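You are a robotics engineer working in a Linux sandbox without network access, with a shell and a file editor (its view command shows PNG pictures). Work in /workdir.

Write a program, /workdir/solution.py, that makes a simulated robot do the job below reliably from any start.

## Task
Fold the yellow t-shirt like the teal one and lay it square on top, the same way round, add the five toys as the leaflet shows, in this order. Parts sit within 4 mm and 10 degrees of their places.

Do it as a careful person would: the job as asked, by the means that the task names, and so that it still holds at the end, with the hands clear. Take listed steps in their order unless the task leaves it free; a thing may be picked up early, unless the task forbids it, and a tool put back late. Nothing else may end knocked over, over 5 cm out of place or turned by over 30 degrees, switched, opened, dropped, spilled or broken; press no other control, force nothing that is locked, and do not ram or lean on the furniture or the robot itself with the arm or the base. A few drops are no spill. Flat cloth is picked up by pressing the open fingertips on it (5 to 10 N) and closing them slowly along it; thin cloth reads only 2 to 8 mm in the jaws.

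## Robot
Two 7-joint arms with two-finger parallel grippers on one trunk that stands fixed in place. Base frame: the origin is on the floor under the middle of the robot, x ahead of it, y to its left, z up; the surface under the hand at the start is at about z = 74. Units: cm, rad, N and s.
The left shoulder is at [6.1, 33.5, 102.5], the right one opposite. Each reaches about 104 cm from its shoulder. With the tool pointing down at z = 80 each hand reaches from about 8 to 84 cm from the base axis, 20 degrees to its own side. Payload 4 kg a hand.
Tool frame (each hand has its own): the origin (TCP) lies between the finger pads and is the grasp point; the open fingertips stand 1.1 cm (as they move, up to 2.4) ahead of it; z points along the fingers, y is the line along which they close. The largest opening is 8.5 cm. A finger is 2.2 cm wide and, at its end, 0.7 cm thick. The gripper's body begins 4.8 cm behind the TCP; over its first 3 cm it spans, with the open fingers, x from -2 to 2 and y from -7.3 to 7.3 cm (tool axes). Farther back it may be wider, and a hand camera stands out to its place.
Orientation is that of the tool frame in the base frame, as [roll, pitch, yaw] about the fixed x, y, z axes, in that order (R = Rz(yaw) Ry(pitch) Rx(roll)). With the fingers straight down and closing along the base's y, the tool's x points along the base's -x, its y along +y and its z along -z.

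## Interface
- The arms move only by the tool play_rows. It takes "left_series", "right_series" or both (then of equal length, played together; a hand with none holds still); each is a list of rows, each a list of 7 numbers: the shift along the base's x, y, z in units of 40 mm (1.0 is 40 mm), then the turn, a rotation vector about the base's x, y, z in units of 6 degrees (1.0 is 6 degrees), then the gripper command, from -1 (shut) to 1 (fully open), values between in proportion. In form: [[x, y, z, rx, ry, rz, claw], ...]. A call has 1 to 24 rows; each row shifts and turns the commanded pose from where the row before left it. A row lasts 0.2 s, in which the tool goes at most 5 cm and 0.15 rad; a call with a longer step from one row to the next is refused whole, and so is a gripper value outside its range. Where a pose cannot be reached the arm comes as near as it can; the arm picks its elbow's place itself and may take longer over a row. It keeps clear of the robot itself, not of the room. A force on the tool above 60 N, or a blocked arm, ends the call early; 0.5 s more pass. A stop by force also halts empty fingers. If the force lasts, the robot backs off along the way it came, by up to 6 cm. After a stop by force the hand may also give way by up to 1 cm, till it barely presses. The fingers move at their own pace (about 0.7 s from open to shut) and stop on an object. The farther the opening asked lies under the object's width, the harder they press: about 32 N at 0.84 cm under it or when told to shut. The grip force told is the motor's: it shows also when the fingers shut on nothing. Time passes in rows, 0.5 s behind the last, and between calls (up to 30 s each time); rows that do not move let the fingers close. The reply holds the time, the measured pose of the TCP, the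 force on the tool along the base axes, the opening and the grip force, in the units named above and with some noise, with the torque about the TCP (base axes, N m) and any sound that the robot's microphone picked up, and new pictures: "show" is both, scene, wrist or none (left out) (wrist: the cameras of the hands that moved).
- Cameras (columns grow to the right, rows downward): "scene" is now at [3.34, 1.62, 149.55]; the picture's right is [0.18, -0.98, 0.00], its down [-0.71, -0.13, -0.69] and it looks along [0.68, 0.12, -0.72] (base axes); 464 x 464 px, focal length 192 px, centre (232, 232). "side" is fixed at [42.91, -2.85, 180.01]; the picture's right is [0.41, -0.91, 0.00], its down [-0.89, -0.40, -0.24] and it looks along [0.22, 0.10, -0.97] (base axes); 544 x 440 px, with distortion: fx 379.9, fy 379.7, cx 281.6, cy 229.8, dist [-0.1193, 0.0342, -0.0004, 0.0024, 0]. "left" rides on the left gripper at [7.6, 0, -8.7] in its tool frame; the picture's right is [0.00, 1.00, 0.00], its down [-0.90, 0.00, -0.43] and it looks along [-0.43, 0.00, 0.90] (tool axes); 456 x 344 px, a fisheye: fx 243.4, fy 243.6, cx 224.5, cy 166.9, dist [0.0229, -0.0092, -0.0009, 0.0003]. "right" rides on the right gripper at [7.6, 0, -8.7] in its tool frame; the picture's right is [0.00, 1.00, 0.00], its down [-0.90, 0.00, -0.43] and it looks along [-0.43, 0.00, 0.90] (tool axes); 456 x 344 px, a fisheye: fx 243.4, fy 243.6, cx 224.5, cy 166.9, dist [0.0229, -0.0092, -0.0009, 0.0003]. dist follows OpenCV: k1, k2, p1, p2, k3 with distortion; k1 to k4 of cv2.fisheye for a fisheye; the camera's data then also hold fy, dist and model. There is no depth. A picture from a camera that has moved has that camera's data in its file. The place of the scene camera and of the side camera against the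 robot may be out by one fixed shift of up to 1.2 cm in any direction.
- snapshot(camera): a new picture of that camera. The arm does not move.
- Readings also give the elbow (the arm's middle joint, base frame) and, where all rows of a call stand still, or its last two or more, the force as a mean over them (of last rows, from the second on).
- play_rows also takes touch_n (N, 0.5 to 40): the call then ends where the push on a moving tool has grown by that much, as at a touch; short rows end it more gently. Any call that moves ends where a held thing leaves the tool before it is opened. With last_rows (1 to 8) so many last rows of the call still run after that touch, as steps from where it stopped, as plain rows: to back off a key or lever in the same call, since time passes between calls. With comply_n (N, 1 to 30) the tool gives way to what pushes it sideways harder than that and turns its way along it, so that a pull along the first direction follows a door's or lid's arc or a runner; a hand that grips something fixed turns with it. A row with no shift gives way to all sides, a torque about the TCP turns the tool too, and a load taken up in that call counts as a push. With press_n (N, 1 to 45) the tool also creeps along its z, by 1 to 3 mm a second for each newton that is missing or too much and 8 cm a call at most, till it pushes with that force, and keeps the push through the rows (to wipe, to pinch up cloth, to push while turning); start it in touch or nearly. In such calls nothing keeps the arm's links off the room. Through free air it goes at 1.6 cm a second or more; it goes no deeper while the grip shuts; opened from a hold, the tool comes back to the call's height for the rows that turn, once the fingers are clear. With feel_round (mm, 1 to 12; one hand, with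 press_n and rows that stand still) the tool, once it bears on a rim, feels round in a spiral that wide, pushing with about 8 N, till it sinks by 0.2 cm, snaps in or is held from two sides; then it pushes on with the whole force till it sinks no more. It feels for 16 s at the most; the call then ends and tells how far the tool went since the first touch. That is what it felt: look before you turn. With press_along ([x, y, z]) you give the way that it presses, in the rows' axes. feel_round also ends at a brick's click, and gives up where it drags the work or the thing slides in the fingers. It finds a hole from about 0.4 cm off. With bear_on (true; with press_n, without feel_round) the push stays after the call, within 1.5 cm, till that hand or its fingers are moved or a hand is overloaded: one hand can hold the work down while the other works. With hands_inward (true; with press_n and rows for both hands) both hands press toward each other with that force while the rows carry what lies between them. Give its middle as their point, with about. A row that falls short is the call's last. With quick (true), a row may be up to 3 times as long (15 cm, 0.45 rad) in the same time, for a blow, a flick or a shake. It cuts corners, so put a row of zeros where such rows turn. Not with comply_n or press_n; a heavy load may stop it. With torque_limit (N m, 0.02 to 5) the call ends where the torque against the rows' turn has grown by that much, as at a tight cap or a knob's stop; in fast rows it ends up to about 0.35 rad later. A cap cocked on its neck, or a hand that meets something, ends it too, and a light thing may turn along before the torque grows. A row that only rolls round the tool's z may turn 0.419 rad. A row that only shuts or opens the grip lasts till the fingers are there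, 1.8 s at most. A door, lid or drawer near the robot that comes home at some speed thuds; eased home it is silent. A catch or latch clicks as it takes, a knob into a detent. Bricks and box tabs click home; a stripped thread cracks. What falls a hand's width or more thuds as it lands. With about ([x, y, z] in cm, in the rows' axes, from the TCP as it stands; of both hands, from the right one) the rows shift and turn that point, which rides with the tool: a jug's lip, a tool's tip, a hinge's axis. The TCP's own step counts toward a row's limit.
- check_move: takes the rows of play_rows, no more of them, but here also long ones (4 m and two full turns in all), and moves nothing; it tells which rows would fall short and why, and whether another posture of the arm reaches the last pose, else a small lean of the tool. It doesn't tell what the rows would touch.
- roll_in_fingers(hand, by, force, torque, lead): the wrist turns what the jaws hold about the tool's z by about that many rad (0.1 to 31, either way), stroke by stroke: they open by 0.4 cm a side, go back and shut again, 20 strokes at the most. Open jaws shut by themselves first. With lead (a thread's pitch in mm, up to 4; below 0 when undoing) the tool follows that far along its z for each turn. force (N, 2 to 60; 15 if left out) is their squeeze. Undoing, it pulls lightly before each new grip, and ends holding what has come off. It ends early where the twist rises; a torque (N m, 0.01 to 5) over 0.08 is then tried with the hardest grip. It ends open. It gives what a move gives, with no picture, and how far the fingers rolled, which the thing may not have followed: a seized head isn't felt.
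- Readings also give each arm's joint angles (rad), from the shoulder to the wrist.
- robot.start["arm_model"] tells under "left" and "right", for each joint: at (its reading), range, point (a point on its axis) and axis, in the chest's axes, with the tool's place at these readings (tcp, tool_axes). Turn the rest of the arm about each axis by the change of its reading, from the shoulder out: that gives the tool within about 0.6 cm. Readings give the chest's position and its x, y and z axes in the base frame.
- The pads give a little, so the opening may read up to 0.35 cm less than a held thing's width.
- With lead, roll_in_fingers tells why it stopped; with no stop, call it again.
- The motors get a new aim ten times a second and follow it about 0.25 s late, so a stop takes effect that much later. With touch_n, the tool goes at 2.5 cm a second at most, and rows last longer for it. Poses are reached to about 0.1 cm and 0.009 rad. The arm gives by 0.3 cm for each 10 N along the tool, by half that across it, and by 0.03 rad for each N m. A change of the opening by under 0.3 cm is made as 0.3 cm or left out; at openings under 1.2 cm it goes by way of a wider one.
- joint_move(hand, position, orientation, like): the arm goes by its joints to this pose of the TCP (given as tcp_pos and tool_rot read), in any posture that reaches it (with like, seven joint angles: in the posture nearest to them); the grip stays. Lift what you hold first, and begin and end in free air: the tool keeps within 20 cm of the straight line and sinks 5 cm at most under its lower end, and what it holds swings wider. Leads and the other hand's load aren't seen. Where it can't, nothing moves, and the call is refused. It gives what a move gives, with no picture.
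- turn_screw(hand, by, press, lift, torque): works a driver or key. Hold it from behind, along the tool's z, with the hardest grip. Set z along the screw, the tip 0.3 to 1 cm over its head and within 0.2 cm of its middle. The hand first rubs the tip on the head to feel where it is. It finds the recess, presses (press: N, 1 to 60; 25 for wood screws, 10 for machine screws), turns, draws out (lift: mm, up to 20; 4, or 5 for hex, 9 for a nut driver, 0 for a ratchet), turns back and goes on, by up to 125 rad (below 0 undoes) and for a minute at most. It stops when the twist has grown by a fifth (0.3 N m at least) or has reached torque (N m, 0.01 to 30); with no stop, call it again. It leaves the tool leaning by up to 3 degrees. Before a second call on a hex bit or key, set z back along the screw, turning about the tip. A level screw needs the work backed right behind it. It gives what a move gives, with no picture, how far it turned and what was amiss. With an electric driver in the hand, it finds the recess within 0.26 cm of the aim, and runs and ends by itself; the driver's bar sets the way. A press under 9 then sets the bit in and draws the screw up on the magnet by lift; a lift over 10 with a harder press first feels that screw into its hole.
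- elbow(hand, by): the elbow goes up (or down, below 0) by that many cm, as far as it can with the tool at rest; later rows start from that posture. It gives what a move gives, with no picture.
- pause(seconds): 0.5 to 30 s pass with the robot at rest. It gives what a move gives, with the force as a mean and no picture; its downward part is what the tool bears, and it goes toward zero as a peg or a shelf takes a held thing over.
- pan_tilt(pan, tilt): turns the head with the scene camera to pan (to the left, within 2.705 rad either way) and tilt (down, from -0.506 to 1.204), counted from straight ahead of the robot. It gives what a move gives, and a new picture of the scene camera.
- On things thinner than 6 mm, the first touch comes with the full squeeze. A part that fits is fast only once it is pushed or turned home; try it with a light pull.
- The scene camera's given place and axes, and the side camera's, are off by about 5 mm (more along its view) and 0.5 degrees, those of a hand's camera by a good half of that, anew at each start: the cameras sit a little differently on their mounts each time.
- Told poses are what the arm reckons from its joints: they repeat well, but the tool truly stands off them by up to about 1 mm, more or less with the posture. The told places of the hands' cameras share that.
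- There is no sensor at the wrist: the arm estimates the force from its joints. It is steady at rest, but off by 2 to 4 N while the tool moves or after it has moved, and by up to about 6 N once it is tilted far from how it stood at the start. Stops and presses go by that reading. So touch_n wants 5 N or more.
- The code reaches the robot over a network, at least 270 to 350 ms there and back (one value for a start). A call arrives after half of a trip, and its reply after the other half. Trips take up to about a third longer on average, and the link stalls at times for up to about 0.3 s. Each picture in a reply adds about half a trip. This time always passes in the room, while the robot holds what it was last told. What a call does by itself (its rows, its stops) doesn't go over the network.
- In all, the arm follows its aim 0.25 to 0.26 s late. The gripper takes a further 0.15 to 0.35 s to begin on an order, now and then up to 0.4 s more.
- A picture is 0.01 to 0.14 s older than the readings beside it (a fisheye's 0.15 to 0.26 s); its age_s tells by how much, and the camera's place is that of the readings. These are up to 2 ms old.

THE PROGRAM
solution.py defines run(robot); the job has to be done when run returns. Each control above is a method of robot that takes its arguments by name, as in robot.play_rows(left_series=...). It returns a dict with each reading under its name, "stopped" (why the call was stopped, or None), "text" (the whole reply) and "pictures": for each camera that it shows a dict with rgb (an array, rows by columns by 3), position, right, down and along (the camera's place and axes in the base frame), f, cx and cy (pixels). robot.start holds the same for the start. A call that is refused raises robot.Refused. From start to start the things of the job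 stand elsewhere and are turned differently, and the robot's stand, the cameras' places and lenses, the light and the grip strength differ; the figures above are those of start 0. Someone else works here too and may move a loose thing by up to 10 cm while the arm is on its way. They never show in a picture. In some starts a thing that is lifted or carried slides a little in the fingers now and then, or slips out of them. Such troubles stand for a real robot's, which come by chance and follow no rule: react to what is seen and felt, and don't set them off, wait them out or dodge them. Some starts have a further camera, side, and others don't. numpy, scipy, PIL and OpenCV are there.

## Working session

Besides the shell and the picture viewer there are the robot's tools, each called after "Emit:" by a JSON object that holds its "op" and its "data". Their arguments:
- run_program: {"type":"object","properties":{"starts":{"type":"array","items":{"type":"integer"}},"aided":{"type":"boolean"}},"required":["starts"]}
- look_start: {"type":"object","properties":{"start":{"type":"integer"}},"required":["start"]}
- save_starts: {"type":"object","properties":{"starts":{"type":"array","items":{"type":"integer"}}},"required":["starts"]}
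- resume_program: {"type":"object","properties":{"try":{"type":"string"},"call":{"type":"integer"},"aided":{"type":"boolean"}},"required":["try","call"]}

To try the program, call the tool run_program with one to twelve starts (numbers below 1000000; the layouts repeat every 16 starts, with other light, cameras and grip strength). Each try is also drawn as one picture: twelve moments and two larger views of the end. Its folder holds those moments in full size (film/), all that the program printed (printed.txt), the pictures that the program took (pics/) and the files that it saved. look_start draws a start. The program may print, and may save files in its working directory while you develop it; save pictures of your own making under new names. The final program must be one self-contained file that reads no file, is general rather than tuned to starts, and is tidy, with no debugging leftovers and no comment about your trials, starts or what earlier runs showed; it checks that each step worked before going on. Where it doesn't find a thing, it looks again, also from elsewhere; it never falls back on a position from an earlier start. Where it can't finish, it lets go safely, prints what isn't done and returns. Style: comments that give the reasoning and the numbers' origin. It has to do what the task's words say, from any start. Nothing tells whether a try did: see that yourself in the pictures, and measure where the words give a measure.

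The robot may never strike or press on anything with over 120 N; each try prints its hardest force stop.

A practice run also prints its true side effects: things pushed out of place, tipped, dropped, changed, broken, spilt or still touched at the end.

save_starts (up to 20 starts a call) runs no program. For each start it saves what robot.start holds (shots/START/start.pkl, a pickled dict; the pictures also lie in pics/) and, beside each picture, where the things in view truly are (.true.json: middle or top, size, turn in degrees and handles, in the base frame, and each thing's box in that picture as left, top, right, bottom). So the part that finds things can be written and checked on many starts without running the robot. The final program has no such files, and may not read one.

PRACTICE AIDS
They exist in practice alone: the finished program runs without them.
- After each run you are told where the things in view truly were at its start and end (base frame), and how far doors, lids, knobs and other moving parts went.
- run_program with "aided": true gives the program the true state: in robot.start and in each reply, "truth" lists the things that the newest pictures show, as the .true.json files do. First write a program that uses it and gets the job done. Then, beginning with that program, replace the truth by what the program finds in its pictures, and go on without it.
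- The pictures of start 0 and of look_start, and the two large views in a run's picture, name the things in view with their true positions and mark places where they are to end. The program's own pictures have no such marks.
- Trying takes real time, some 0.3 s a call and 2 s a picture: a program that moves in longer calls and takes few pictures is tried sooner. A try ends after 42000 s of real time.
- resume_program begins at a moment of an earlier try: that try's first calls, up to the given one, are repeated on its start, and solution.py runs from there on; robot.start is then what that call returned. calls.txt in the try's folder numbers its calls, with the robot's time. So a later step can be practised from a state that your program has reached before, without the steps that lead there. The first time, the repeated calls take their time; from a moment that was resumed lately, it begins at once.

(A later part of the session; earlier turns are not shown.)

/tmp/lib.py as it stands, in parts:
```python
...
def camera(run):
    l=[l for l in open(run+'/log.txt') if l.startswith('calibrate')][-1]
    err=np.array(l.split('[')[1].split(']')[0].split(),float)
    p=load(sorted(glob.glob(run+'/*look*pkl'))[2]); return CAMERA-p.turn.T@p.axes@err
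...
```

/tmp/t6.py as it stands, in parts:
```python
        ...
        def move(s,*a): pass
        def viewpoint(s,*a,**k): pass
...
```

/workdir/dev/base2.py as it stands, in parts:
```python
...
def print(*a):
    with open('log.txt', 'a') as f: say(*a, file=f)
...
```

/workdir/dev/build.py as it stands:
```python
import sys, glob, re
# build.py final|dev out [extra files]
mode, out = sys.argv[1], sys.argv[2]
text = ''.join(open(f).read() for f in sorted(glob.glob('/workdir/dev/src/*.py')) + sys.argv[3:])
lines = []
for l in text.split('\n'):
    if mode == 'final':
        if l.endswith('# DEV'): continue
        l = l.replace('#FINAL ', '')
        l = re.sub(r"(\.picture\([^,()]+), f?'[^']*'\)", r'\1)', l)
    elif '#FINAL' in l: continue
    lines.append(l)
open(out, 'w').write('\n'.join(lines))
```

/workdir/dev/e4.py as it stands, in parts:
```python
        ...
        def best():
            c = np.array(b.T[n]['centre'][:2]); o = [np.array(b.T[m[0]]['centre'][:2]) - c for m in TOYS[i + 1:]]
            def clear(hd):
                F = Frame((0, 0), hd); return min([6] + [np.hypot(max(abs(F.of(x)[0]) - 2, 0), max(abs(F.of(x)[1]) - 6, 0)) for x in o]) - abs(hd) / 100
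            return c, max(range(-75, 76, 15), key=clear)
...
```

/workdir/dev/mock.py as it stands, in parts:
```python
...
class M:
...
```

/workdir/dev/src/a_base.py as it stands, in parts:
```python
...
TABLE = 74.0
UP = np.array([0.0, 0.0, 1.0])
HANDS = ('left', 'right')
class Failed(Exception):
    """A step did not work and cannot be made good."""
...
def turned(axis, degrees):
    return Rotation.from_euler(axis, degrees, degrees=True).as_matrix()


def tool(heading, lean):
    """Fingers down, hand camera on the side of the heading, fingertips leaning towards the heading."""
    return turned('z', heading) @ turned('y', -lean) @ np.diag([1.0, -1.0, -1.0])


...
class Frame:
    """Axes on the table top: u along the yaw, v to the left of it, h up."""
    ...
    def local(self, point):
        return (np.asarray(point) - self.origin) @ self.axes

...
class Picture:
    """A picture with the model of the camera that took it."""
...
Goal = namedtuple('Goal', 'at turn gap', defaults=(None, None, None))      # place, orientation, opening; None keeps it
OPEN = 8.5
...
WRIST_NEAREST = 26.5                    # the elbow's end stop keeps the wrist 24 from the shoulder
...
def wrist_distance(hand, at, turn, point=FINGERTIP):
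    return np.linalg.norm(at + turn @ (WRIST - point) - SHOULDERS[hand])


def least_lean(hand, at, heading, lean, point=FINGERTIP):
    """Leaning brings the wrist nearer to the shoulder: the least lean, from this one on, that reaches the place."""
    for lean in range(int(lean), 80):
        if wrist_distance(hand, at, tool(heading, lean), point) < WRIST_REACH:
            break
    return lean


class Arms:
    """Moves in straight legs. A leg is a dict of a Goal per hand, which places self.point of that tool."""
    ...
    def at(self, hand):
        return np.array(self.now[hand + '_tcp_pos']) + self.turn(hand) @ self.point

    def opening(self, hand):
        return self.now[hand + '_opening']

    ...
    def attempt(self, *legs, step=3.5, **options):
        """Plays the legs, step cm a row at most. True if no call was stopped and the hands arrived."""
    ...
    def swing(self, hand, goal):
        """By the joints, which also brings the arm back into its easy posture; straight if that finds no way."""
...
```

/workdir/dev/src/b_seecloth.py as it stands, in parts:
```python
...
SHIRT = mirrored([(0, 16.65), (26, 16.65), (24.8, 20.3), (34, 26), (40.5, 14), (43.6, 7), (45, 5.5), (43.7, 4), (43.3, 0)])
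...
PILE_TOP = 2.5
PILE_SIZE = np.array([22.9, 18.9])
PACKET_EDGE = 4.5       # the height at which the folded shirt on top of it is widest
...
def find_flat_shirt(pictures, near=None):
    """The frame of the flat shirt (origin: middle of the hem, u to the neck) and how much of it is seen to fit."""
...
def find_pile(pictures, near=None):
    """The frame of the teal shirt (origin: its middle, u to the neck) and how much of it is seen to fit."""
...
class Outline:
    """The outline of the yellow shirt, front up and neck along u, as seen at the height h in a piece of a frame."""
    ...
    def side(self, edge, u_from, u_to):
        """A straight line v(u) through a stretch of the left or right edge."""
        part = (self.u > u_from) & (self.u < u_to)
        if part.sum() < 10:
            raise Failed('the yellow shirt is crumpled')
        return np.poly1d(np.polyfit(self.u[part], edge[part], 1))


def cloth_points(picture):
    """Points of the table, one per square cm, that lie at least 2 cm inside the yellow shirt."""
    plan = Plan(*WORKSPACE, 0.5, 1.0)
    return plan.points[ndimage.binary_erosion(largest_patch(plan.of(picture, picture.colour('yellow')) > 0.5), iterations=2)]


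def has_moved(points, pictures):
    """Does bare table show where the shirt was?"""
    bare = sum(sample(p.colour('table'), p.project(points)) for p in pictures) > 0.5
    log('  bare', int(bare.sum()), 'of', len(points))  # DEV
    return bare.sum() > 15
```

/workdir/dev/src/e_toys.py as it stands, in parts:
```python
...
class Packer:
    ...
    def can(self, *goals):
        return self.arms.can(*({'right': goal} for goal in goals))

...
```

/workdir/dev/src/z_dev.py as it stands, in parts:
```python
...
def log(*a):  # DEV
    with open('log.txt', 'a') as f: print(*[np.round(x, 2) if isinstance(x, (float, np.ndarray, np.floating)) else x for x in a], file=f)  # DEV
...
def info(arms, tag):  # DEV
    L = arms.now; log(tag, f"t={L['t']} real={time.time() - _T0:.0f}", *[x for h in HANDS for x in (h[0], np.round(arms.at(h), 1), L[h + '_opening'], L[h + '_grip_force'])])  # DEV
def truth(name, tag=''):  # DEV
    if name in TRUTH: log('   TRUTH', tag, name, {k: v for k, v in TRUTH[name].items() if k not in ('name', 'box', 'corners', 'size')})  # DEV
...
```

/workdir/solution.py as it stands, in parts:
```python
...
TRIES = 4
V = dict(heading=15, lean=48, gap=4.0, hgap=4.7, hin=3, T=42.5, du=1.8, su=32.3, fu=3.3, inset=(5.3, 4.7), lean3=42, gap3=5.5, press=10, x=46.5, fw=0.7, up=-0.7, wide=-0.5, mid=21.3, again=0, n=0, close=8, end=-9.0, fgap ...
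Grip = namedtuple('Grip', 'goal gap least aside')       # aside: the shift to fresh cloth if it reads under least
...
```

```bash
cd /workdir; ls runs/017*/ ; ls runs/017*/* | head -80; cat dev/mock2.py | head -80
```

```text
runs/017_start112/:
calls.txt
film
film.png
joints.txt
log.txt
pics
printed.txt
s001_pile_right.pkl
s002_flat_left.pkl
s003_hover_left.pkl
s004_hover_right.pkl
s005_flip_left.pkl
s006_hover_left.pkl
s007_hover_right.pkl
s008_tuck_left.pkl
s009_pile_right.pkl
s010_hover_left.pkl
s011_hover_right.pkl
s012_over_scene.pkl
s013_end_right.pkl
s014_look_right.pkl
s015_look_right.pkl
s016_look_right.pkl
s017_look_right.pkl
s018_look_right.pkl
s019_look_right.pkl
s020_hover_right.pkl
s021_held_right.pkl
s022_held_right.pkl
s023_held_right.pkl
s024_above_right.pkl
s025_look_right.pkl
s026_look_right.pkl
s027_look_right.pkl
s028_hover_right.pkl
s029_held_right.pkl
s030_held_right.pkl
s031_held_right.pkl
s032_above_right.pkl
s033_look_right.pkl
s034_look_right.pkl
s035_look_right.pkl
s036_hover_right.pkl
s037_held_right.pkl
s038_held_right.pkl
s039_held_right.pkl
s040_above_right.pkl
s041_look_right.pkl
s042_look_right.pkl
s043_look_right.pkl
s044_hover_right.pkl
s045_held_right.pkl
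s046_held_right.pkl
s047_held_right.pkl
s048_above_right.pkl
s049_look_right.pkl
s050_look_right.pkl
s051_look_right.pkl
s052_hover_right.pkl
s053_held_right.pkl
s054_held_right.pkl
s055_held_right.pkl
s056_above_right.pkl
s057_look_right.pkl
s058_look_right.pkl
s059_look_right.pkl
solution.py

runs/017_start113/:
calls.txt
film
film.png
joints.txt
log.txt
pics
printed.txt
s001_pile_right.pkl
s002_flat_left.pkl
s003_hover_left.pkl
s004_hover_right.pkl
s005_flip_left.pkl
s006_hover_left.pkl
s007_hover_right.pkl
s008_tuck_left.pkl
s009_pile_right.pkl
s010_hover_left.pkl
s011_hover_right.pkl
s012_over_scene.pkl
s013_end_right.pkl
s014_look_right.pkl
s015_look_right.pkl
s016_look_right.pkl
s017_look_right.pkl
s018_look_right.pkl
s019_look_right.pkl
s020_look_right.pkl
s021_look_right.pkl
s022_held_right.pkl
s023_held_right.pkl
s024_held_right.pkl
s025_above_right.pkl
s026_look_right.pkl
s027_look_right.pkl
s028_look_right.pkl
s029_hover_right.pkl
s030_held_right.pkl
s031_held_right.pkl
s032_held_right.pkl
s033_above_right.pkl
s034_look_right.pkl
s035_look_right.pkl
s036_look_right.pkl
s037_hover_right.pkl
s038_held_right.pkl
s039_held_right.pkl
s040_held_right.pkl
s041_look_right.pkl
s042_look_right.pkl
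s043_look_right.pkl
s044_hover_right.pkl
s045_held_right.pkl
s046_held_right.pkl
s047_held_right.pkl
s048_above_right.pkl
s049_look_right.pkl
s050_look_right.pkl
s051_look_right.pkl
s052_hover_right.pkl
s053_held_right.pkl
s054_held_right.pkl
s055_held_right.pkl
s056_above_right.pkl
s057_look_right.pkl
s058_look_right.pkl
s059_look_right.pkl
s060_hover_right.pkl
s061_held_right.pkl
s062_held_right.pkl
s063_held_right.pkl
s064_above_right.pkl
s065_look_right.pkl
s066_look_right.pkl
s067_look_right.pkl
solution.py

runs/017_start114/:
calls.txt
film
film.png
joints.txt
log.txt
pics
printed.txt
s001_pile_right.pkl
s002_flat_left.pkl
s003_hover_left.pkl
s004_hover_right.pkl
s005_flip_left.pkl
s006_hover_left.pkl
s007_hover_right.pkl
s008_tuck_left.pkl
s009_pile_right.pkl
s010_hover_left.pkl
s011_hover_right.pkl
s012_over_scene.pkl
s013_end_right.pkl
s014_look_right.pkl
s015_look_right.pkl
s016_look_right.pkl
s017_look_right.pkl
s018_look_right.pkl
s019_look_right.pkl
s020_hover_right.pkl
s021_held_right.pkl
s022_held_right.pkl
s023_held_right.pkl
s024_above_right.pkl
s025_look_right.pkl
s026_look_right.pkl
s027_look_right.pkl
s028_hover_right.pkl
s029_held_right.pkl
s030_held_right.pkl
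s031_held_right.pkl
s032_above_right.pkl
s033_look_right.pkl
s034_look_right.pkl
s035_look_right.pkl
s036_hover_right.pkl
s037_held_right.pkl
s038_held_right.pkl
s039_held_right.pkl
s040_above_right.pkl
s041_look_right.pkl
s042_look_right.pkl
s043_look_right.pkl
s044_hover_right.pkl
s045_held_right.pkl
s046_held_right.pkl
s047_held_right.pkl
s048_above_right.pkl
s049_look_right.pkl
s050_look_right.pkl
s051_look_right.pkl
s052_hover_right.pkl
s053_held_right.pkl
s054_held_right.pkl
s055_held_right.pkl
s056_above_right.pkl
s057_look_right.pkl
s058_look_right.pkl
s059_look_right.pkl
solution.py

runs/017_start115/:
calls.txt
film
film.png
joints.txt
log.txt
pics
printed.txt
s001_pile_right.pkl
s002_flat_left.pkl
s003_hover_left.pkl
s004_hover_right.pkl
s005_flip_left.pkl
s006_hover_left.pkl
s007_hover_right.pkl
s008_tuck_left.pkl
s009_pile_right.pkl
s010_hover_left.pkl
s011_hover_right.pkl
s012_over_scene.pkl
s013_end_right.pkl
s014_look_right.pkl
s015_look_right.pkl
s016_look_right.pkl
s017_look_right.pkl
s018_look_right.pkl
s019_look_right.pkl
s020_hover_right.pkl
s021_held_right.pkl
s022_held_right.pkl
s023_held_right.pkl
s024_above_right.pkl
s025_look_right.pkl
s026_look_right.pkl
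s027_look_right.pkl
s028_hover_right.pkl
s029_held_right.pkl
s030_held_right.pkl
s031_held_right.pkl
s032_above_right.pkl
s033_look_right.pkl
s034_look_right.pkl
s035_look_right.pkl
s036_hover_right.pkl
s037_held_right.pkl
s038_held_right.pkl
s039_held_right.pkl
s040_above_right.pkl
s041_look_right.pkl
s042_look_right.pkl
s043_look_right.pkl
s044_hover_right.pkl
s045_held_right.pkl
s046_held_right.pkl
s047_held_right.pkl
s048_above_right.pkl
s049_look_right.pkl
s050_look_right.pkl
s051_look_right.pkl
s052_hover_right.pkl
s053_held_right.pkl
s054_held_right.pkl
s055_held_right.pkl
s056_above_right.pkl
s057_look_right.pkl
s058_look_right.pkl
s059_look_right.pkl
solution.py

runs/017_start117/:
calls.txt
film
film.png
joints.txt
log.txt
pics
printed.txt
s001_pile_right.pkl
s002_flat_left.pkl
s003_hover_left.pkl
s004_hover_right.pkl
s005_flip_left.pkl
s006_hover_left.pkl
s007_hover_right.pkl
s008_tuck_left.pkl
s009_pile_right.pkl
s010_hover_left.pkl
s011_hover_right.pkl
s012_over_scene.pkl
s013_end_right.pkl
s014_look_right.pkl
s015_look_right.pkl
s016_look_right.pkl
s017_look_right.pkl
s018_look_right.pkl
s019_look_right.pkl
s020_hover_right.pkl
s021_held_right.pkl
s022_held_right.pkl
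s023_held_right.pkl
s024_above_right.pkl
s025_look_right.pkl
s026_look_right.pkl
s027_look_right.pkl
s028_hover_right.pkl
s029_held_right.pkl
s030_held_right.pkl
s031_held_right.pkl
s032_above_right.pkl
s033_look_right.pkl
s034_look_right.pkl
s035_look_right.pkl
s036_hover_right.pkl
s037_held_right.pkl
s038_held_right.pkl
s039_held_right.pkl
s040_above_right.pkl
s041_held_right.pkl
s042_held_right.pkl
s043_held_right.pkl
s044_held_right.pkl
s045_look_right.pkl
s046_look_right.pkl
s047_look_right.pkl
s048_hover_right.pkl
s049_held_right.pkl
s050_held_right.pkl
s051_held_right.pkl
s052_above_right.pkl
s053_look_right.pkl
s054_look_right.pkl
s055_look_right.pkl
s056_hover_right.pkl
s057_held_right.pkl
s058_held_right.pkl
s059_held_right.pkl
s060_above_right.pkl
s061_look_right.pkl
s062_look_right.pkl
s063_look_right.pkl
solution.py

runs/017_start119/:
calls.txt
film
film.png
joints.txt
log.txt
pics
printed.txt
s001_pile_right.pkl
s002_flat_left.pkl
s003_hover_left.pkl
s004_hover_right.pkl
s005_flip_left.pkl
s006_hover_left.pkl
s007_hover_right.pkl
s008_tuck_left.pkl
s009_pile_right.pkl
s010_hover_left.pkl
s011_hover_right.pkl
s012_over_scene.pkl
s013_end_right.pkl
s014_look_right.pkl
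s015_look_right.pkl
s016_look_right.pkl
s017_look_right.pkl
s018_look_right.pkl
s019_look_right.pkl
s020_hover_right.pkl
s021_held_right.pkl
s022_held_right.pkl
s023_held_right.pkl
s024_above_right.pkl
s025_look_right.pkl
s026_look_right.pkl
s027_look_right.pkl
s028_hover_right.pkl
s029_held_right.pkl
s030_held_right.pkl
s031_held_right.pkl
s032_above_right.pkl
s033_look_right.pkl
s034_look_right.pkl
s035_look_right.pkl
s036_hover_right.pkl
s037_held_right.pkl
s038_held_right.pkl
s039_held_right.pkl
s040_above_right.pkl
s041_look_right.pkl
s042_look_right.pkl
s043_look_right.pkl
s044_look_right.pkl
s045_look_right.pkl
s046_look_right.pkl
s047_look_right.pkl
s048_look_right.pkl
s049_hover_right.pkl
s050_held_right.pkl
s051_held_right.pkl
s052_held_right.pkl
s053_above_right.pkl
s054_look_right.pkl
s055_look_right.pkl
s056_look_right.pkl
s057_hover_right.pkl
s058_held_right.pkl
s059_held_right.pkl
s060_held_right.pkl
s061_above_right.pkl
s062_look_right.pkl
s063_look_right.pkl
s064_look_right.pkl
solution.py

runs/017_start120/:
calls.txt
film
film.png
joints.txt
log.txt
pics
printed.txt
s001_pile_right.pkl
s002_flat_left.pkl
s003_hover_left.pkl
s004_hover_right.pkl
s005_flip_left.pkl
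s006_hover_left.pkl
s007_hover_right.pkl
s008_tuck_left.pkl
s009_pile_right.pkl
s010_hover_left.pkl
s011_hover_right.pkl
s012_over_scene.pkl
s013_end_right.pkl
s014_look_right.pkl
s015_look_right.pkl
s016_look_right.pkl
s017_look_right.pkl
s018_look_right.pkl
s019_look_right.pkl
s020_hover_right.pkl
s021_held_right.pkl
s022_held_right.pkl
s023_held_right.pkl
s024_above_right.pkl
s025_look_right.pkl
s026_look_right.pkl
s027_look_right.pkl
s028_hover_right.pkl
s029_held_right.pkl
s030_held_right.pkl
s031_held_right.pkl
s032_above_right.pkl
s033_look_right.pkl
s034_look_right.pkl
s035_look_right.pkl
s036_hover_right.pkl
s037_held_right.pkl
s038_held_right.pkl
s039_held_right.pkl
s040_above_right.pkl
s041_look_right.pkl
s042_look_right.pkl
s043_look_right.pkl
s044_hover_right.pkl
s045_held_right.pkl
s046_held_right.pkl
s047_held_right.pkl
s048_above_right.pkl
s049_look_right.pkl
s050_look_right.pkl
s051_look_right.pkl
s052_hover_right.pkl
s053_held_right.pkl
s054_held_right.pkl
s055_held_right.pkl
s056_above_right.pkl
s057_look_right.pkl
s058_look_right.pkl
s059_look_right.pkl
solution.py

runs/017_start123/:
calls.txt
film
film.png
joints.txt
log.txt
pics
printed.txt
s001_pile_right.pkl
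s002_flat_left.pkl
s003_hover_left.pkl
s004_hover_right.pkl
s005_flip_left.pkl
s006_hover_left.pkl
s007_hover_right.pkl
s008_tuck_left.pkl
s009_pile_right.pkl
s010_hover_left.pkl
s011_hover_right.pkl
s012_over_scene.pkl
s013_end_right.pkl
s014_look_right.pkl
s015_look_right.pkl
s016_look_right.pkl
s017_look_right.pkl
s018_look_right.pkl
s019_look_right.pkl
s020_hover_right.pkl
s021_held_right.pkl
s022_held_right.pkl
s023_held_right.pkl
s024_above_right.pkl
s025_look_right.pkl
s026_look_right.pkl
s027_look_right.pkl
s028_hover_right.pkl
s029_held_right.pkl
s030_held_right.pkl
s031_held_right.pkl
s032_above_right.pkl
s033_look_right.pkl
s034_look_right.pkl
s035_look_right.pkl
s036_hover_right.pkl
s037_look_right.pkl
s038_look_right.pkl
s039_look_right.pkl
s040_hover_right.pkl
s041_held_right.pkl
s042_held_right.pkl
s043_held_right.pkl
s044_above_right.pkl
s045_look_right.pkl
s046_look_right.pkl
s047_look_right.pkl
s048_hover_right.pkl
s049_held_right.pkl
s050_held_right.pkl
s051_held_right.pkl
s052_above_right.pkl
s053_look_right.pkl
s054_look_right.pkl
s055_look_right.pkl
s056_hover_right.pkl
s057_held_right.pkl
s058_held_right.pkl
s059_held_right.pkl
s060_above_right.pkl
s061_look_right.pkl
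s062_look_right.pkl
s063_look_right.pkl
solution.py

runs/017_start124/:
calls.txt
film
film.png
joints.txt
log.txt
pics
printed.txt
s001_pile_right.pkl
s002_flat_left.pkl
s003_hover_left.pkl
s004_hover_right.pkl
s005_flip_left.pkl
s006_hover_left.pkl
s007_hover_right.pkl
s008_tuck_left.pkl
s009_pile_right.pkl
s010_hover_left.pkl
s011_hover_right.pkl
s012_over_scene.pkl
s013_end_right.pkl
s014_look_right.pkl
s015_look_right.pkl
s016_look_right.pkl
s017_look_right.pkl
s018_look_right.pkl
s019_look_right.pkl
s020_hover_right.pkl
s021_held_right.pkl
s022_held_right.pkl
s023_held_right.pkl
s024_above_right.pkl
s025_look_right.pkl
s026_look_right.pkl
s027_look_right.pkl
s028_hover_right.pkl
s029_held_right.pkl
s030_held_right.pkl
s031_held_right.pkl
s032_above_right.pkl
s033_look_right.pkl
s034_look_right.pkl
s035_look_right.pkl
s036_hover_right.pkl
s037_held_right.pkl
s038_held_right.pkl
s039_held_right.pkl
s040_above_right.pkl
s041_look_right.pkl
s042_look_right.pkl
s043_look_right.pkl
s044_hover_right.pkl
s045_held_right.pkl
s046_held_right.pkl
s047_held_right.pkl
s048_above_right.pkl
s049_look_right.pkl
s050_look_right.pkl
s051_look_right.pkl
s052_hover_right.pkl
s053_held_right.pkl
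s054_held_right.pkl
s055_held_right.pkl
s056_above_right.pkl
s057_look_right.pkl
s058_look_right.pkl
s059_look_right.pkl
solution.py

runs/017_start125/:
calls.txt
film
film.png
joints.txt
log.txt
pics
printed.txt
s001_pile_right.pkl
s002_flat_left.pkl
s003_hover_left.pkl
s004_hover_right.pkl
s005_flip_left.pkl
s006_hover_left.pkl
s007_hover_right.pkl
s008_tuck_left.pkl
s009_pile_right.pkl
s010_hover_left.pkl
s011_hover_right.pkl
s012_over_scene.pkl
s013_end_right.pkl
s014_look_right.pkl
s015_look_right.pkl
s016_look_right.pkl
s017_look_right.pkl
s018_look_right.pkl
s019_look_right.pkl
s020_hover_right.pkl
s021_held_right.pkl
s022_held_right.pkl
s023_held_right.pkl
s024_above_right.pkl
s025_look_right.pkl
s026_look_right.pkl
s027_look_right.pkl
s028_hover_right.pkl
s029_held_right.pkl
s030_held_right.pkl
s031_held_right.pkl
s032_above_right.pkl
s033_look_right.pkl
s034_look_right.pkl
s035_look_right.pkl
s036_hover_right.pkl
s037_held_right.pkl
s038_held_right.pkl
s039_held_right.pkl
s040_above_right.pkl
s041_look_right.pkl
s042_look_right.pkl
s043_look_right.pkl
s044_hover_right.pkl
s045_held_right.pkl
s046_held_right.pkl
s047_held_right.pkl
s048_above_right.pkl
s049_look_right.pkl
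s050_look_right.pkl
s051_look_right.pkl
s052_hover_right.pkl
s053_held_right.pkl
s054_held_right.pkl
s055_held_right.pkl
s056_above_right.pkl
s057_look_right.pkl
s058_look_right.pkl
s059_look_right.pkl
solution.py

runs/017_start126/:
calls.txt
film
film.png
joints.txt
log.txt
pics
printed.txt
s001_pile_right.pkl
s002_flat_left.pkl
s003_hover_left.pkl
s004_hover_right.pkl
s005_flip_left.pkl
s006_hover_left.pkl
s007_hover_right.pkl
s008_tuck_left.pkl
s009_pile_right.pkl
s010_hover_left.pkl
s011_hover_right.pkl
s012_over_scene.pkl
s013_end_right.pkl
s014_look_right.pkl
s015_look_right.pkl
s016_look_right.pkl
s017_look_right.pkl
s018_look_right.pkl
s019_look_right.pkl
s020_hover_right.pkl
s021_held_right.pkl
s022_held_right.pkl
s023_held_right.pkl
s024_above_right.pkl
s025_look_right.pkl
s026_look_right.pkl
s027_look_right.pkl
s028_hover_right.pkl
s029_held_right.pkl
s030_held_right.pkl
s031_held_right.pkl
s032_above_right.pkl
s033_look_right.pkl
s034_look_right.pkl
s035_look_right.pkl
s036_hover_right.pkl
s037_held_right.pkl
s038_held_right.pkl
s039_held_right.pkl
s040_above_right.pkl
s041_look_right.pkl
s042_look_right.pkl
s043_look_right.pkl
s044_hover_right.pkl
s045_held_right.pkl
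s046_held_right.pkl
s047_held_right.pkl
s048_above_right.pkl
s049_look_right.pkl
s050_look_right.pkl
s051_look_right.pkl
s052_hover_right.pkl
s053_held_right.pkl
s054_held_right.pkl
s055_held_right.pkl
s056_above_right.pkl
s057_look_right.pkl
s058_look_right.pkl
s059_look_right.pkl
solution.py

runs/017_start127/:
calls.txt
film
film.png
joints.txt
log.txt
pics
printed.txt
s001_pile_right.pkl
s002_flat_left.pkl
s003_hover_left.pkl
s004_hover_right.pkl
s005_flip_left.pkl
s006_hover_left.pkl
s007_hover_right.pkl
s008_tuck_left.pkl
s009_pile_right.pkl
s010_hover_left.pkl
s011_hover_right.pkl
s012_over_scene.pkl
s013_end_right.pkl
s014_look_right.pkl
s015_look_right.pkl
s016_look_right.pkl
s017_look_right.pkl
s018_look_right.pkl
s019_look_right.pkl
s020_hover_right.pkl
s021_held_right.pkl
s022_held_right.pkl
s023_held_right.pkl
s024_above_right.pkl
s025_look_right.pkl
s026_look_right.pkl
s027_look_right.pkl
s028_hover_right.pkl
s029_held_right.pkl
s030_held_right.pkl
s031_held_right.pkl
s032_above_right.pkl
s033_look_right.pkl
s034_look_right.pkl
s035_look_right.pkl
s036_hover_right.pkl
s037_held_right.pkl
s038_held_right.pkl
s039_held_right.pkl
s040_above_right.pkl
s041_look_right.pkl
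s042_look_right.pkl
s043_look_right.pkl
s044_hover_right.pkl
s045_held_right.pkl
s046_held_right.pkl
s047_held_right.pkl
s048_above_right.pkl
s049_look_right.pkl
s050_look_right.pkl
s051_look_right.pkl
s052_hover_right.pkl
s053_held_right.pkl
s054_held_right.pkl
s055_held_right.pkl
s056_above_right.pkl
s057_look_right.pkl
s058_look_right.pkl
s059_look_right.pkl
solution.py
runs/017_start112/calls.txt
runs/017_start112/film.png
runs/017_start112/joints.txt
runs/017_start112/log.txt
runs/017_start112/printed.txt
runs/017_start112/s001_pile_right.pkl
runs/017_start112/s002_flat_left.pkl
runs/017_start112/s003_hover_left.pkl
runs/017_start112/s004_hover_right.pkl
runs/017_start112/s005_flip_left.pkl
runs/017_start112/s006_hover_left.pkl
runs/017_start112/s007_hover_right.pkl
runs/017_start112/s008_tuck_left.pkl
runs/017_start112/s009_pile_right.pkl
runs/017_start112/s010_hover_left.pkl
runs/017_start112/s011_hover_right.pkl
runs/017_start112/s012_over_scene.pkl
runs/017_start112/s013_end_right.pkl
runs/017_start112/s014_look_right.pkl
runs/017_start112/s015_look_right.pkl
runs/017_start112/s016_look_right.pkl
runs/017_start112/s017_look_right.pkl
runs/017_start112/s018_look_right.pkl
runs/017_start112/s019_look_right.pkl
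runs/017_start112/s020_hover_right.pkl
runs/017_start112/s021_held_right.pkl
runs/017_start112/s022_held_right.pkl
runs/017_start112/s023_held_right.pkl
runs/017_start112/s024_above_right.pkl
runs/017_start112/s025_look_right.pkl
runs/017_start112/s026_look_right.pkl
runs/017_start112/s027_look_right.pkl
runs/017_start112/s028_hover_right.pkl
runs/017_start112/s029_held_right.pkl
runs/017_start112/s030_held_right.pkl
runs/017_start112/s031_held_right.pkl
runs/017_start112/s032_above_right.pkl
runs/017_start112/s033_look_right.pkl
runs/017_start112/s034_look_right.pkl
runs/017_start112/s035_look_right.pkl
runs/017_start112/s036_hover_right.pkl
runs/017_start112/s037_held_right.pkl
runs/017_start112/s038_held_right.pkl
runs/017_start112/s039_held_right.pkl
runs/017_start112/s040_above_right.pkl
runs/017_start112/s041_look_right.pkl
runs/017_start112/s042_look_right.pkl
runs/017_start112/s043_look_right.pkl
runs/017_start112/s044_hover_right.pkl
runs/017_start112/s045_held_right.pkl
runs/017_start112/s046_held_right.pkl
runs/017_start112/s047_held_right.pkl
runs/017_start112/s048_above_right.pkl
runs/017_start112/s049_look_right.pkl
runs/017_start112/s050_look_right.pkl
runs/017_start112/s051_look_right.pkl
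runs/017_start112/s052_hover_right.pkl
runs/017_start112/s053_held_right.pkl
runs/017_start112/s054_held_right.pkl
runs/017_start112/s055_held_right.pkl
runs/017_start112/s056_above_right.pkl
runs/017_start112/s057_look_right.pkl
runs/017_start112/s058_look_right.pkl
runs/017_start112/s059_look_right.pkl
runs/017_start112/solution.py
runs/017_start113/calls.txt
runs/017_start113/film.png
runs/017_start113/joints.txt
runs/017_start113/log.txt
runs/017_start113/printed.txt
runs/017_start113/s001_pile_right.pkl
runs/017_start113/s002_flat_left.pkl
runs/017_start113/s003_hover_left.pkl
runs/017_start113/s004_hover_right.pkl
runs/017_start113/s005_flip_left.pkl
runs/017_start113/s006_hover_left.pkl
runs/017_start113/s007_hover_right.pkl
runs/017_start113/s008_tuck_left.pkl
runs/017_start113/s009_pile_right.pkl
runs/017_start113/s010_hover_left.pkl
import sys,pickle,glob,os,numpy as np,inspect
from scipy.spatial.transform import Rotation as R
sys.path.insert(0,'/workdir'); os.makedirs('/tmp/mock',exist_ok=True); os.chdir('/tmp/mock'); os.system('rm -f log.txt')
import solution as S
src=open('/workdir/dev/mock.py').read(); exec(src[src.index('class M'):src.index('    def snapshot')])
n=[0]; LAST=[None]
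op=S.Packer.picture
def pic(s,tag):
    p=op(s,tag); p.position=np.array(LAST[0]['position'],float); return p
S.Packer.picture=pic
def snapshot(s,camera):
    tag=inspect.stack()[1].frame.f_locals.get('tag')
    if tag=='look': n[0]+=1; f=['s04_holesC','s03_holesB','s02_holesA'][(n[0]-1)%3]
    else: f={'pile':'s01_tray','hover':'s07_hover0','above':'s10_above0','held':'s10_above0','failed':'s01_tray'}[tag]
    p=pickle.load(open(f'/workdir/runs/006_start9/{f}_right.pkl','rb'))['pic']; LAST[0]=p
    return {'pictures':{camera:p}}
M.snapshot=snapshot
S.Packer.holds=lambda s,t: True
old=S.Packer.survey
def survey(s):
    old(s)
    if n[0]>7:
        t=S.TOYS[0]; s.poses[t]=S.Pose(np.array([55,-45,75.6]),S.unit(np.array([1.,1,0]))); S.Packer.look_closely=lambda s,t: s.poses[t]
    if n[0]>10: raise S.Failed('enough')
S.Packer.survey=survey
S.layout=lambda r:0
S.run(M()); print(open('log.txt').read())
```

```bash
cd /workdir; for d in runs/01[0-8]_*; do a=$(grep "TRUTH.*folded teal" $d/log.txt 2>/dev/null | sed -E "s/.*'centre': \[([^]]*)\].*/\1/" | sort -u | tr '\n' '|'); n=$(echo "$a" | tr -cd '|' | wc -c); [ $n -gt 1 ] && echo $d $a; done; echo; grep -c "" runs/017_start112/calls.txt; head -c 1200 runs/017_start112/calls.txt; echo; ls runs/017_start112/pics | head -5; grep -h "bare" runs/01[0-8]_*/log.txt | awk '$2>5' | sort | uniq -c
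```

```text
221
1 8.3 s joint_move
2 17.2 s joint_move
3 19.4 s joint_move
4 20.7 s play_rows
5 21.0 s snapshot
6 23.7 s play_rows
7 25.6 s play_rows
8 25.9 s snapshot
9 29.9 s play_rows
10 32.3 s play_rows
11 34.2 s play_rows
12 34.6 s snapshot
13 35.0 s snapshot
14 37.2 s play_rows
15 38.6 s play_rows
16 47.8 s play_rows
17 49.4 s play_rows
18 53.2 s play_rows
19 58.2 s play_rows
20 61.0 s play_rows
21 65.0 s play_rows
22 67.8 s play_rows
23 68.1 s snapshot
24 68.6 s check_move
25 71.2 s play_rows
26 75.5 s play_rows
27 76.8 s play_rows
28 77.1 s snapshot
29 77.7 s snapshot
30 79.0 s play_rows
31 81.3 s play_rows
32 90.9 s play_rows
33 93.3 s play_rows
34 99.3 s play_rows
35 106.0 s play_rows
36 110.4 s play_rows
37 114.5 s play_rows
38 117.2 s play_rows
39 117.6 s snapshot
40 125.0 s joint_move
41 126.8 s play_rows
42 127.2 s snapshot
43 131.1 s play_rows
44 133.9 s play_rows
45 135.3 s play_rows
46 135.6 s snapshot
47 136.1 s snapshot
48 137.6 s play_rows
49 139.7 s play_rows
50 149.7 s play_rows
51 151.3 s play_rows
52 154.3 s play_rows
53 157.6 s play_rows
54 157.9 s snapshot
55 162.5 s play_rows
56 166.1 s play_rows
57 170.4 s play_rows
58 170.7 s snapshot
59 174.2 s play_rows
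60 175.5 s pa
000_left.json
000_left.png
000_right.json
000_right.png
000_scene.json
      1   bare 7 of 780
```

```bash
cd /workdir; sed -i 's/spread=0)  # DEV/spread=1.2)  # DEV/' dev/src/c_fold.py; python3 dev/build.py dev /tmp/sol_old.py
cat > dev/src/c_fold.py <<'EOF'


# ---------------------------------------------------------------- folding

# The shirt lies on its front but must end front up. Three lifts with both hands do that:
#   flip:  take it by its right side and lay it over to the left; it comes to lie front up on its own left flap;
#   tuck:  take it on the other fold line, let that flap hang and lay the shirt down on it;
#   drape: take the strip by its middle, so that it hangs folded, and lay it on the pile.
# The first two are done on the "bench": a frame on the table left of the tray, with the hem near u = 0.

FOLD_LINE = 8.9         # from the shirt's middle; the strip is kept narrower than the pile, as it spreads when doubled
TAUT = 42.5             # from hem to neck when the shirt is pulled just straight
ONE_SHEET, TWO_SHEETS, FOUR_SHEETS = 0.12, 0.26, 0.55      # least readings of the jaws; one sheet reads 0.19
TRIES = 4
Grip = namedtuple('Grip', 'goal gap least aside')       # aside: the shift to fresh cloth if it reads under least


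def pinch(arms, grips, seen):
    """Pinches the cloth with a Grip per hand. False, with open hands above it, if it had moved or was not caught."""
    def above(h):
        return {hand: Goal(grip.goal.at + h * UP, grip.goal.turn, grip.gap) for hand, grip in grips.items()}

    def pressed(gaps, rows):
        # Rows that only change the grip wait for the fingers; a trace of a shift keeps them to their 0.2 s.
        # The full 10 N that cloth allows are needed to gather the lower sheets too.
        arms.attempt({**{hand: Goal(arms.at(hand) - 0.06 * UP, None, gap) for hand, gap in gaps.items()}, 'rows': rows},
                     {**{hand: Goal(arms.at(hand) - 0.04 * UP) for hand in gaps}, 'rows': 2},
                     press_n=10, press_along=[0, 0, -1])

    def gather(gaps):
        pressed(gaps, 1)
        pressed(dict.fromkeys(gaps, 0), 8)
        info(arms, 'shut')  # DEV

    def lift(hands):
        # The press has left the commanded pose under the true one, so this comes out short.
        arms.attempt({hand: Goal(arms.at(hand) + 2.5 * UP) for hand in hands}, step=0.7)

    # One hand after the other: where the right arm has to pass under the left one, the left must be there first.
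    for hand in HANDS:
        arms.move({hand: above(10)[hand]})
    arms.move(above(4))
    if has_moved(seen, [arms.picture(hand, 'hover') for hand in HANDS]):
        arms.move(above(10))
        return False
    arms.move(above(0.5), step=2)
    wide = {hand: grip.gap for hand, grip in grips.items()}
    gather(wide)
    # A pinch that missed a sheet would pull the sheets apart. Opening on the table spreads its ridge again.
    thin = {hand: grip.gap for hand, grip in grips.items() if arms.opening(hand) < grip.least}
    if thin:
        pressed(thin, 5)
        lift(thin)
        arms.move(*({hand: Goal(above(h)[hand].at + grips[hand].aside, None, thin[hand] + 0.5) for hand in thin}
                    for h in (2.5, 0.5)), step=2)
        gather(dict.fromkeys(thin))
    caught = min(map(arms.opening, HANDS)) >= ONE_SHEET
    if not caught:
        pressed(wide, 5)
    lift(HANDS)
    if not caught:
        arms.move(above(10), step=2)
    return caught


def let_go(arms, way, gap=3.0):
    """Opens a little and draws the fingers off along the cloth, which spreads the pinched ridge again."""
    ends = {hand: arms.at(hand) for hand in HANDS}
    info(arms, 'laid')  # DEV
    arms.move({**{hand: Goal(gap=gap) for hand in HANDS}, 'rows': 2},
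              {**{hand: Goal(ends[hand] + way) for hand in HANDS}, 'rows': 3},
              {hand: Goal(ends[hand] + way + 7 * UP) for hand in HANDS})


def look_at_bench(arms, bench, middle):
    """A picture from the left hand, 42 cm over a point of the bench, with the right hand out of its view."""
    arms.move({'right': Goal(bench(2, -16, 20), tool(70, 50))})
    arms.move({'left': arms.viewpoint('left', bench(*middle), 42)})
    return arms.picture('left', 'bench')


def left_goal(at, heading, lean=20):
    """The left hand works at the far end of the shirt, where it may have to lean more to reach."""
    return Goal(at, tool(heading, least_lean('left', at, heading, lean)))


def flip(arms, shirt, bench):
    """Lays the flat shirt front up on the bench, with the first flap folded under it."""
    for _ in range(TRIES):
        picture = look_at_bench(arms, bench, bench.local(shirt(21, 0))[:2])
        shirt, fit = find_flat_shirt([picture], shirt)
        log('flat', shirt.origin, shirt.yaw, fit)  # DEV
        if fit < 0.6:
            continue
        # Sleeve and hem corner, each far enough inside for both open fingertips to land on cloth.
        grips = {'left': Grip(left_goal(shirt(33, -22.3), shirt.yaw), 4.0, ONE_SHEET, shirt.axes @ [-1.5, 0.5, 0]),
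                 'right': Grip(Goal(shirt(3.3, -15.3), tool(shirt.yaw + 90, 50)), 4.5, TWO_SHEETS, shirt.axes @ [0.3, 0.8, 0])}
        if pinch(arms, grips, cloth_points(picture)):
            break
    else:
        raise Failed('the flat shirt could not be picked up')

    sleeve, hem = arms.at('left'), arms.at('right')
    # The hands come 0.7 nearer to each other: a taut line between them would leave a ridge across the shirt.
    sleeve_u, hem_u = shirt.local(sleeve)[0] - 0.7, shirt.local(hem)[0]

    def both(hem_vh, sleeve_vh, lean, heading):
        return {'left': left_goal(bench(sleeve_u, *sleeve_vh), bench.yaw, lean),
                'right': Goal(bench(hem_u, *hem_vh), tool(bench.yaw + heading, 55))}

    # Drawn to the right and up, the shirt hangs with just its left flap on the table. The sleeve's pinch is 7
    # farther from the fold than the hem's, so its way is that much higher and longer.
    arms.move({'left': Goal(sleeve + [0, -3, 8]), 'right': Goal(hem + [0, -2, 4])},
              both((-9.8, 22.7), (-9.8, 29.7), 40, 80), step=2.5)
    end = both((20.3, 1.5), (26.8, 5), 20, 75)
    # The left hand rolls over with the sleeve; kept upright, it would leave the sleeve's end curled.
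    rolled = turned('x', -40) @ left_goal(end['left'].at + [0, 20, -8], 0, 25).turn
    end['left'] = end['left']._replace(turn=rolled)
    arms.move(both((0.6, 20.7), (0.6, 27.7), 40, 80), both((17.3, 5), (18.3, 11), 30, 75), end, step=2.5)
    let_go(arms, bench.axes @ [0, 2.5, 0.5])


# (v, h) of the collar hand and of the hem hand from where the second fold is to lie: up and over to the right,
# till the flap hangs clear but the first fold stays down, then back low, so that the flap trails under.
TUCK_WAY = [((-1.5, 9), (-2.5, 6)), ((-6, 17.3), (-9, 12.3)), ((-17.1, 18.3), (-22, 14.8)), ((-19.5, 14.3), (-21.5, 12.3)),
            ((-12, 10.5), (-12.5, 9)), ((-5, 5.5), (-6, 4.5)), ((0, 1.5), (-0.35, 1.5))]
HEM_LEAN = 48       # keeps the right arm low enough to pass under the left one


def tuck_legs(line, length, heading):
    """The way of both hands, this length apart. line: origin at the collar hand's end, u along the fold."""
    legs = []
    for collar, hem in TUCK_WAY:
        span = np.sqrt(length ** 2 - np.sum(np.subtract(collar, hem) ** 2))
        legs.append({'left': left_goal(line(0, *collar), line.yaw),
                     'right': Goal(line(-span, *hem), tool(line.yaw + heading, HEM_LEAN))})
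    return legs


def tuck(arms, bench):
    """Folds the second flap under, which leaves a strip with the collar in its middle."""
    for _ in range(TRIES):
        picture = look_at_bench(arms, bench, (19, 10))
        shape = Outline(picture, bench, (-10, 52), (-10, 42), 0.7)
        neck_u, neck_v = shape.neck
        # The shirt may lie askew, so at the hem the fold line goes by the side seam, unless that is curled in.
        fold_v = neck_v + FOLD_LINE
        hem_v = np.clip(shape.side(shape.left, 13, 21)(17) - (SHIRT[0, 1] - FOLD_LINE), fold_v - 0.5, fold_v + 3)
        hem_u = np.interp(hem_v, shape.v, shape.near)
        log('flipped', shape.front_up, shape.neck, hem_u, hem_v - fold_v, shape.side(shape.right, 3, 36)([2, 38]))  # DEV
        if not shape.front_up or not 35 < neck_u - hem_u < 47:
            raise Failed('the shirt did not come to lie front up')
        shoulder_u = neck_u - 2.3       # 1.8 inside the shoulder's edge on the fold line
        collar_u = min(shoulder_u, np.interp(fold_v, shape.v, shape.far) - 1.2)
        collar, hem = bench(collar_u, fold_v), bench(hem_u + 3, hem_v)
        # Pulled taut, the fold comes out straight. It is laid level with the first fold, or the strip would be skew,
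        # and 2.5 short of where it was, as the fingers draw it out again when they leave.
        slack = np.clip(TAUT - (neck_u - hem_u), 0, 5)
        first = shape.side(shape.right, 3, 36)
        ends = np.interp(first(2) + 2, shape.v, shape.near), np.interp(first(38) + 2, shape.v, shape.far)
        shift = np.clip(np.mean(ends) + TAUT / 2 - 1.8 - shoulder_u, -2, 3)
        line = Frame(bench(collar_u + shift, fold_v - 2.5), bench.yaw + np.degrees((fold_v - hem_v) / 38))
        # Jaws that close across the fold line pinch a ridge along it, so the least heading in reach is best.
        for heading in range(15, 76, 10):
            places = {'left': left_goal(collar, bench.yaw), 'right': Goal(hem, tool(bench.yaw + heading, HEM_LEAN))}
            higher = {hand: goal._replace(at=goal.at + 10 * UP) for hand, goal in places.items()}
            legs = tuck_legs(line, np.linalg.norm(collar - hem) + slack, heading)
            if arms.can(higher, places, *legs[1:4], legs[-1]):
                break
        log('heading', heading, 'slack', slack, 'shift', shift)  # DEV
        grips = {'left': Grip(places['left'], 4.0, ONE_SHEET, bench.axes @ [-1.5, 0, 0]),
                 'right': Grip(places['right'], 4.7, TWO_SHEETS, bench.axes @ [2.5, 0, 0])}
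        if pinch(arms, grips, cloth_points(picture)):
            break
    else:
        raise Failed('the half-folded shirt could not be picked up')
    legs = tuck_legs(line, np.linalg.norm(arms.at('left') - arms.at('right')) + slack, heading)
    arms.move(*legs[:3], step=2.5)
    arms.move(*legs[3:], step=2)
    let_go(arms, bench.axes @ [0, 3, 0.5])


def look_at_pile(arms, pile):
    """The exact frame of the teal shirt, by the right hand's camera."""
    for shift in ((0, 0), (-4, 4), (4, -4)):
        arms.swing('right', arms.viewpoint('right', pile(*shift, PILE_TOP), 34, heading=20, lean=28))
        arms.move({'right': Goal(gap=OPEN), 'rows': 2})
        found, fit = find_pile([arms.picture('right', 'pile')], pile)
        log('pile', found.origin, found.yaw, fit); truth('folded teal t-shirt')  # DEV
        if fit > 0.55:
            return found
    raise Failed('the teal shirt is not to be seen')


INWARD = {'left': -90, 'right': 90}     # headings with which the hands face each other across the strip
STRIP_LEAN = 42                         # keeps the two hands' bodies and cameras apart


def drape(arms, bench, pile):
    """Lays the strip doubled on the pile, collar on top, and returns where the pile then was."""
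    for _ in range(TRIES):
        picture = look_at_bench(arms, bench, (19, 7))
        shape = Outline(picture, bench, (-10, 52), (-12, 36), 0.9)
        neck_u = shape.neck[0]
        left, right = (shape.side(edge, neck_u - 33, neck_u - 5) for edge in (shape.left, shape.right))
        middle, fold_u = (left + right) / 2, neck_u - TAUT / 2 - 0.05
        strip = Frame(bench(fold_u, middle(fold_u)), bench.yaw + np.degrees(np.arctan(middle[1])))
        log('strip', shape.front_up, shape.neck, 'off', shape.neck[1] - middle(neck_u), 'yaw', strip.yaw, 'width', np.interp(neck_u - np.array([39, 33, 27, 22, 16, 10, 4]), shape.u, shape.left - shape.right))  # DEV
        pile = look_at_pile(arms, pile)
        # A good quarter of the width inside each edge the strip hangs square, and the pinch still takes the flap under it.
        half = (left - right)(fold_u) / 2
        grips = {}
        for hand, v in (('left', half - 5.3), ('right', 4.7 - half)):
            heading = strip.yaw + INWARD[hand]
            goal = Goal(strip(0, v), tool(heading, least_lean(hand, strip(0, v), heading, STRIP_LEAN)))
            grips[hand] = Grip(goal, 5.5, FOUR_SHEETS, strip.axes @ [0, -np.sign(INWARD[hand]), 0])
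        if pinch(arms, grips, cloth_points(picture)):
            break
    else:
        raise Failed('the folded strip could not be picked up by all its layers')
    # Drawn 1.2 apart, the cloth between the hands hangs without pleats.
    across = {hand: strip.local(arms.at(hand))[1] - 0.6 * np.sign(INWARD[hand]) for hand in HANDS}

    def both(frame, u, h, pitch):
        turn = frame.axes @ turned('y', -pitch)
        return {hand: Goal(frame(u, across[hand], h), turn @ tool(INWARD[hand], STRIP_LEAN)) for hand in HANDS}

    # At 28 the hanging ends, 22 long, pass over the tray's wall. They land on the pile's far edge, and the hands
    # then go down on an arc round that edge to the near one.
    place = Frame(pile(0, 0.2), pile.yaw)       # the strip trails a little to the right as it comes down
    arms.move(both(strip, 0, 28, 45), step=2.5)
    arms.move(both(place, 12, 28, 45), step=2.5)
    # Pitched fingers lay the fold down level, but near the robot the elbow cannot bend enough for that.
    for pitch in range(40, -20, -5):
        if all(wrist_distance(hand, goal.at, goal.turn) > WRIST_NEAREST for hand, goal in both(place, -13, 7, pitch).items()):
            break
    arms.move(both(place, 11, 24, 45), both(place, -2.8, 9, pitch), both(place, -9, 4.6, pitch), step=2)
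    let_go(arms, pile.axes @ [-3.5, 0, 2.4], gap=3.5)
    return pile


def check_packet(arms, pile):
    """Measures the folded shirt against the teal one and returns in what it is not neat. Leaves the left hand parked."""
    arms.move({'left': Goal(pile(-5, 36, 25), tool(-45, 30), OPEN), 'right': arms.viewpoint('right', pile(0, 0, 5), 30, lean=28)})
    shape = Outline(arms.picture('right', 'end'), pile, (-20, 20), (-18, 18), PACKET_EDGE)
    truth('yellow t-shirt', 'end')  # DEV
    sides = shape.far, shape.left, -shape.near, -shape.right
    beyond = np.array([side.max() for side in sides]) - np.tile(PILE_SIZE / 2, 2)
    measures = {'an edge is off by': (np.abs(beyond).max(), 2.5),
                'its size is off by': (np.abs(beyond[:2] + beyond[2:]).max(), 2.5),
                'its collar is off the middle by': (abs(shape.neck[1]), 2.5),
                'a part sticks out by': (max(side.max() - np.percentile(side, 70) for side in sides), 1.5)}
    log('packet', shape.front_up, beyond, {k: round(float(v[0]), 2) for k, v in measures.items()})  # DEV
    if not shape.front_up or beyond.max() > 4:        # that far out it would lie on the block or the tray's wall
        raise Failed('it came down in disorder')
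    return [f'{what} {value:.1f} cm' for what, (value, limit) in measures.items() if value > limit]


def locate(arms):
    """Where the shirt and the pile roughly are; brings both arms into the postures that they work in."""
    pictures = [Picture(arms.robot.start['pictures'][camera]) for camera in ('scene', *HANDS)]
    # Both wrists start near the end of their last joint's range, turned the other way round.
    arms.swing('left', Goal(np.array([60, 32, 103.0]), tool(0, 25)))
    arms.swing('right', Goal(np.array([48, -12, 102.0]), tool(20, 30)))
    # If the first pictures do not show both, the hands look at the table from further places.
    for left, right in (((70, 38), (58, -8)), ((55, 50), (55, -28)), ((80, 25), (62, 5)), (None, None)):
        (shirt, shirt_fit), (pile, pile_fit) = find_flat_shirt(pictures), find_pile(pictures)
        log('locate', shirt.origin, shirt.yaw, shirt_fit, pile.origin, pile.yaw, pile_fit)  # DEV
        if shirt_fit > 0.7 and pile_fit > 0.45:
            return shirt, pile
        if left is None:
            raise Failed('the two shirts are not to be seen')
        arms.move({hand: arms.viewpoint(hand, np.array([*at, TABLE]), 45) for hand, at in zip(HANDS, (left, right))})
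        pictures = [arms.picture(camera, 'search') for camera in ('scene', *HANDS)]


def fold(arms):
    """Folds the yellow shirt onto the pile and returns the pile's frame."""
    shirt, pile = locate(arms)
    pile = look_at_pile(arms, pile)
    # The bench lies 9 clear of the tray, and no nearer to the robot than the right elbow can bend for at the hem.
    bench = Frame((max(pile.origin[0] - 17, 46.5), pile.origin[1] + 21.5))
    log('bench', bench.origin)  # DEV
    flip(arms, shirt, bench)
    tuck(arms, bench)
    return drape(arms, bench, pile)
EOF
python3 dev/build.py dev /tmp/sol_new.py
cat > /tmp/eq.py <<'EOF'
import sys,pickle,glob,os,numpy as np,importlib.util
from scipy.spatial.transform import Rotation as R
os.makedirs('/tmp/mock',exist_ok=True); os.chdir('/tmp/mock')
src=open('/workdir/dev/mock.py').read(); exec(src[src.index('class M'):src.index('    def snapshot')])
def load(p):
    s=importlib.util.spec_from_file_location('m',p); m=importlib.util.module_from_spec(s); s.loader.exec_module(m); return m
def trace(path,run):
    S=load(path); files=[f for f in sorted(glob.glob(f'/workdir/runs/{run}/s0*.pkl')) if '_over_' not in f]; T=[]
    class N(M):
        def snapshot(s,camera):
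            if camera=='scene': return {'pictures':{camera:s.start['pictures']['scene']}}
            f=files.pop(0); assert f.endswith(camera+'.pkl'),(f,camera)
            return {'pictures':{camera:pickle.load(open(f,'rb'))['pic']}}
        def play_rows(s,**k):
            T.append({a:b for a,b in k.items()}); r=M.play_rows(s,**k)
            return r
    r=N(); r.start=pickle.load(open(f'/workdir/shots/{int(run.split("start")[1])%16}/start.pkl','rb')); r.st={k:v for k,v in r.start.items() if k!='pictures'}
    a=S.Arms(r); p=S.fold(a); print(S.check_packet(a,p)); return T
for run in ('018_start115','018_start123'):
    A,B=trace(sys.argv[1],run),trace(sys.argv[2],run); print(len(A),len(B))
    for i,(a,b) in enumerate(zip(A,B)):
        assert a.keys()==b.keys(),(i,a.keys(),b.keys())
        for k in a:
            if k=='show': continue
            if np.shape(a[k])!=np.shape(b[k]) or np.abs(np.array(a[k])-np.array(b[k])).max()>1e-6: print('diff',i,k,np.shape(a[k]),np.shape(b[k]), np.shape(a[k])==np.shape(b[k]) and np.abs(np.array(a[k])-np.array(b[k])).max())
EOF
ls shots | tr '\n' ' '; python3 /tmp/eq.py /tmp/sol_old.py /tmp/sol_new.py
```

```text
0 1 10 11 12 13 14 15 2 3 4 5 6 7 8 9 []
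[]
40 40
[]
[]
40 40
```

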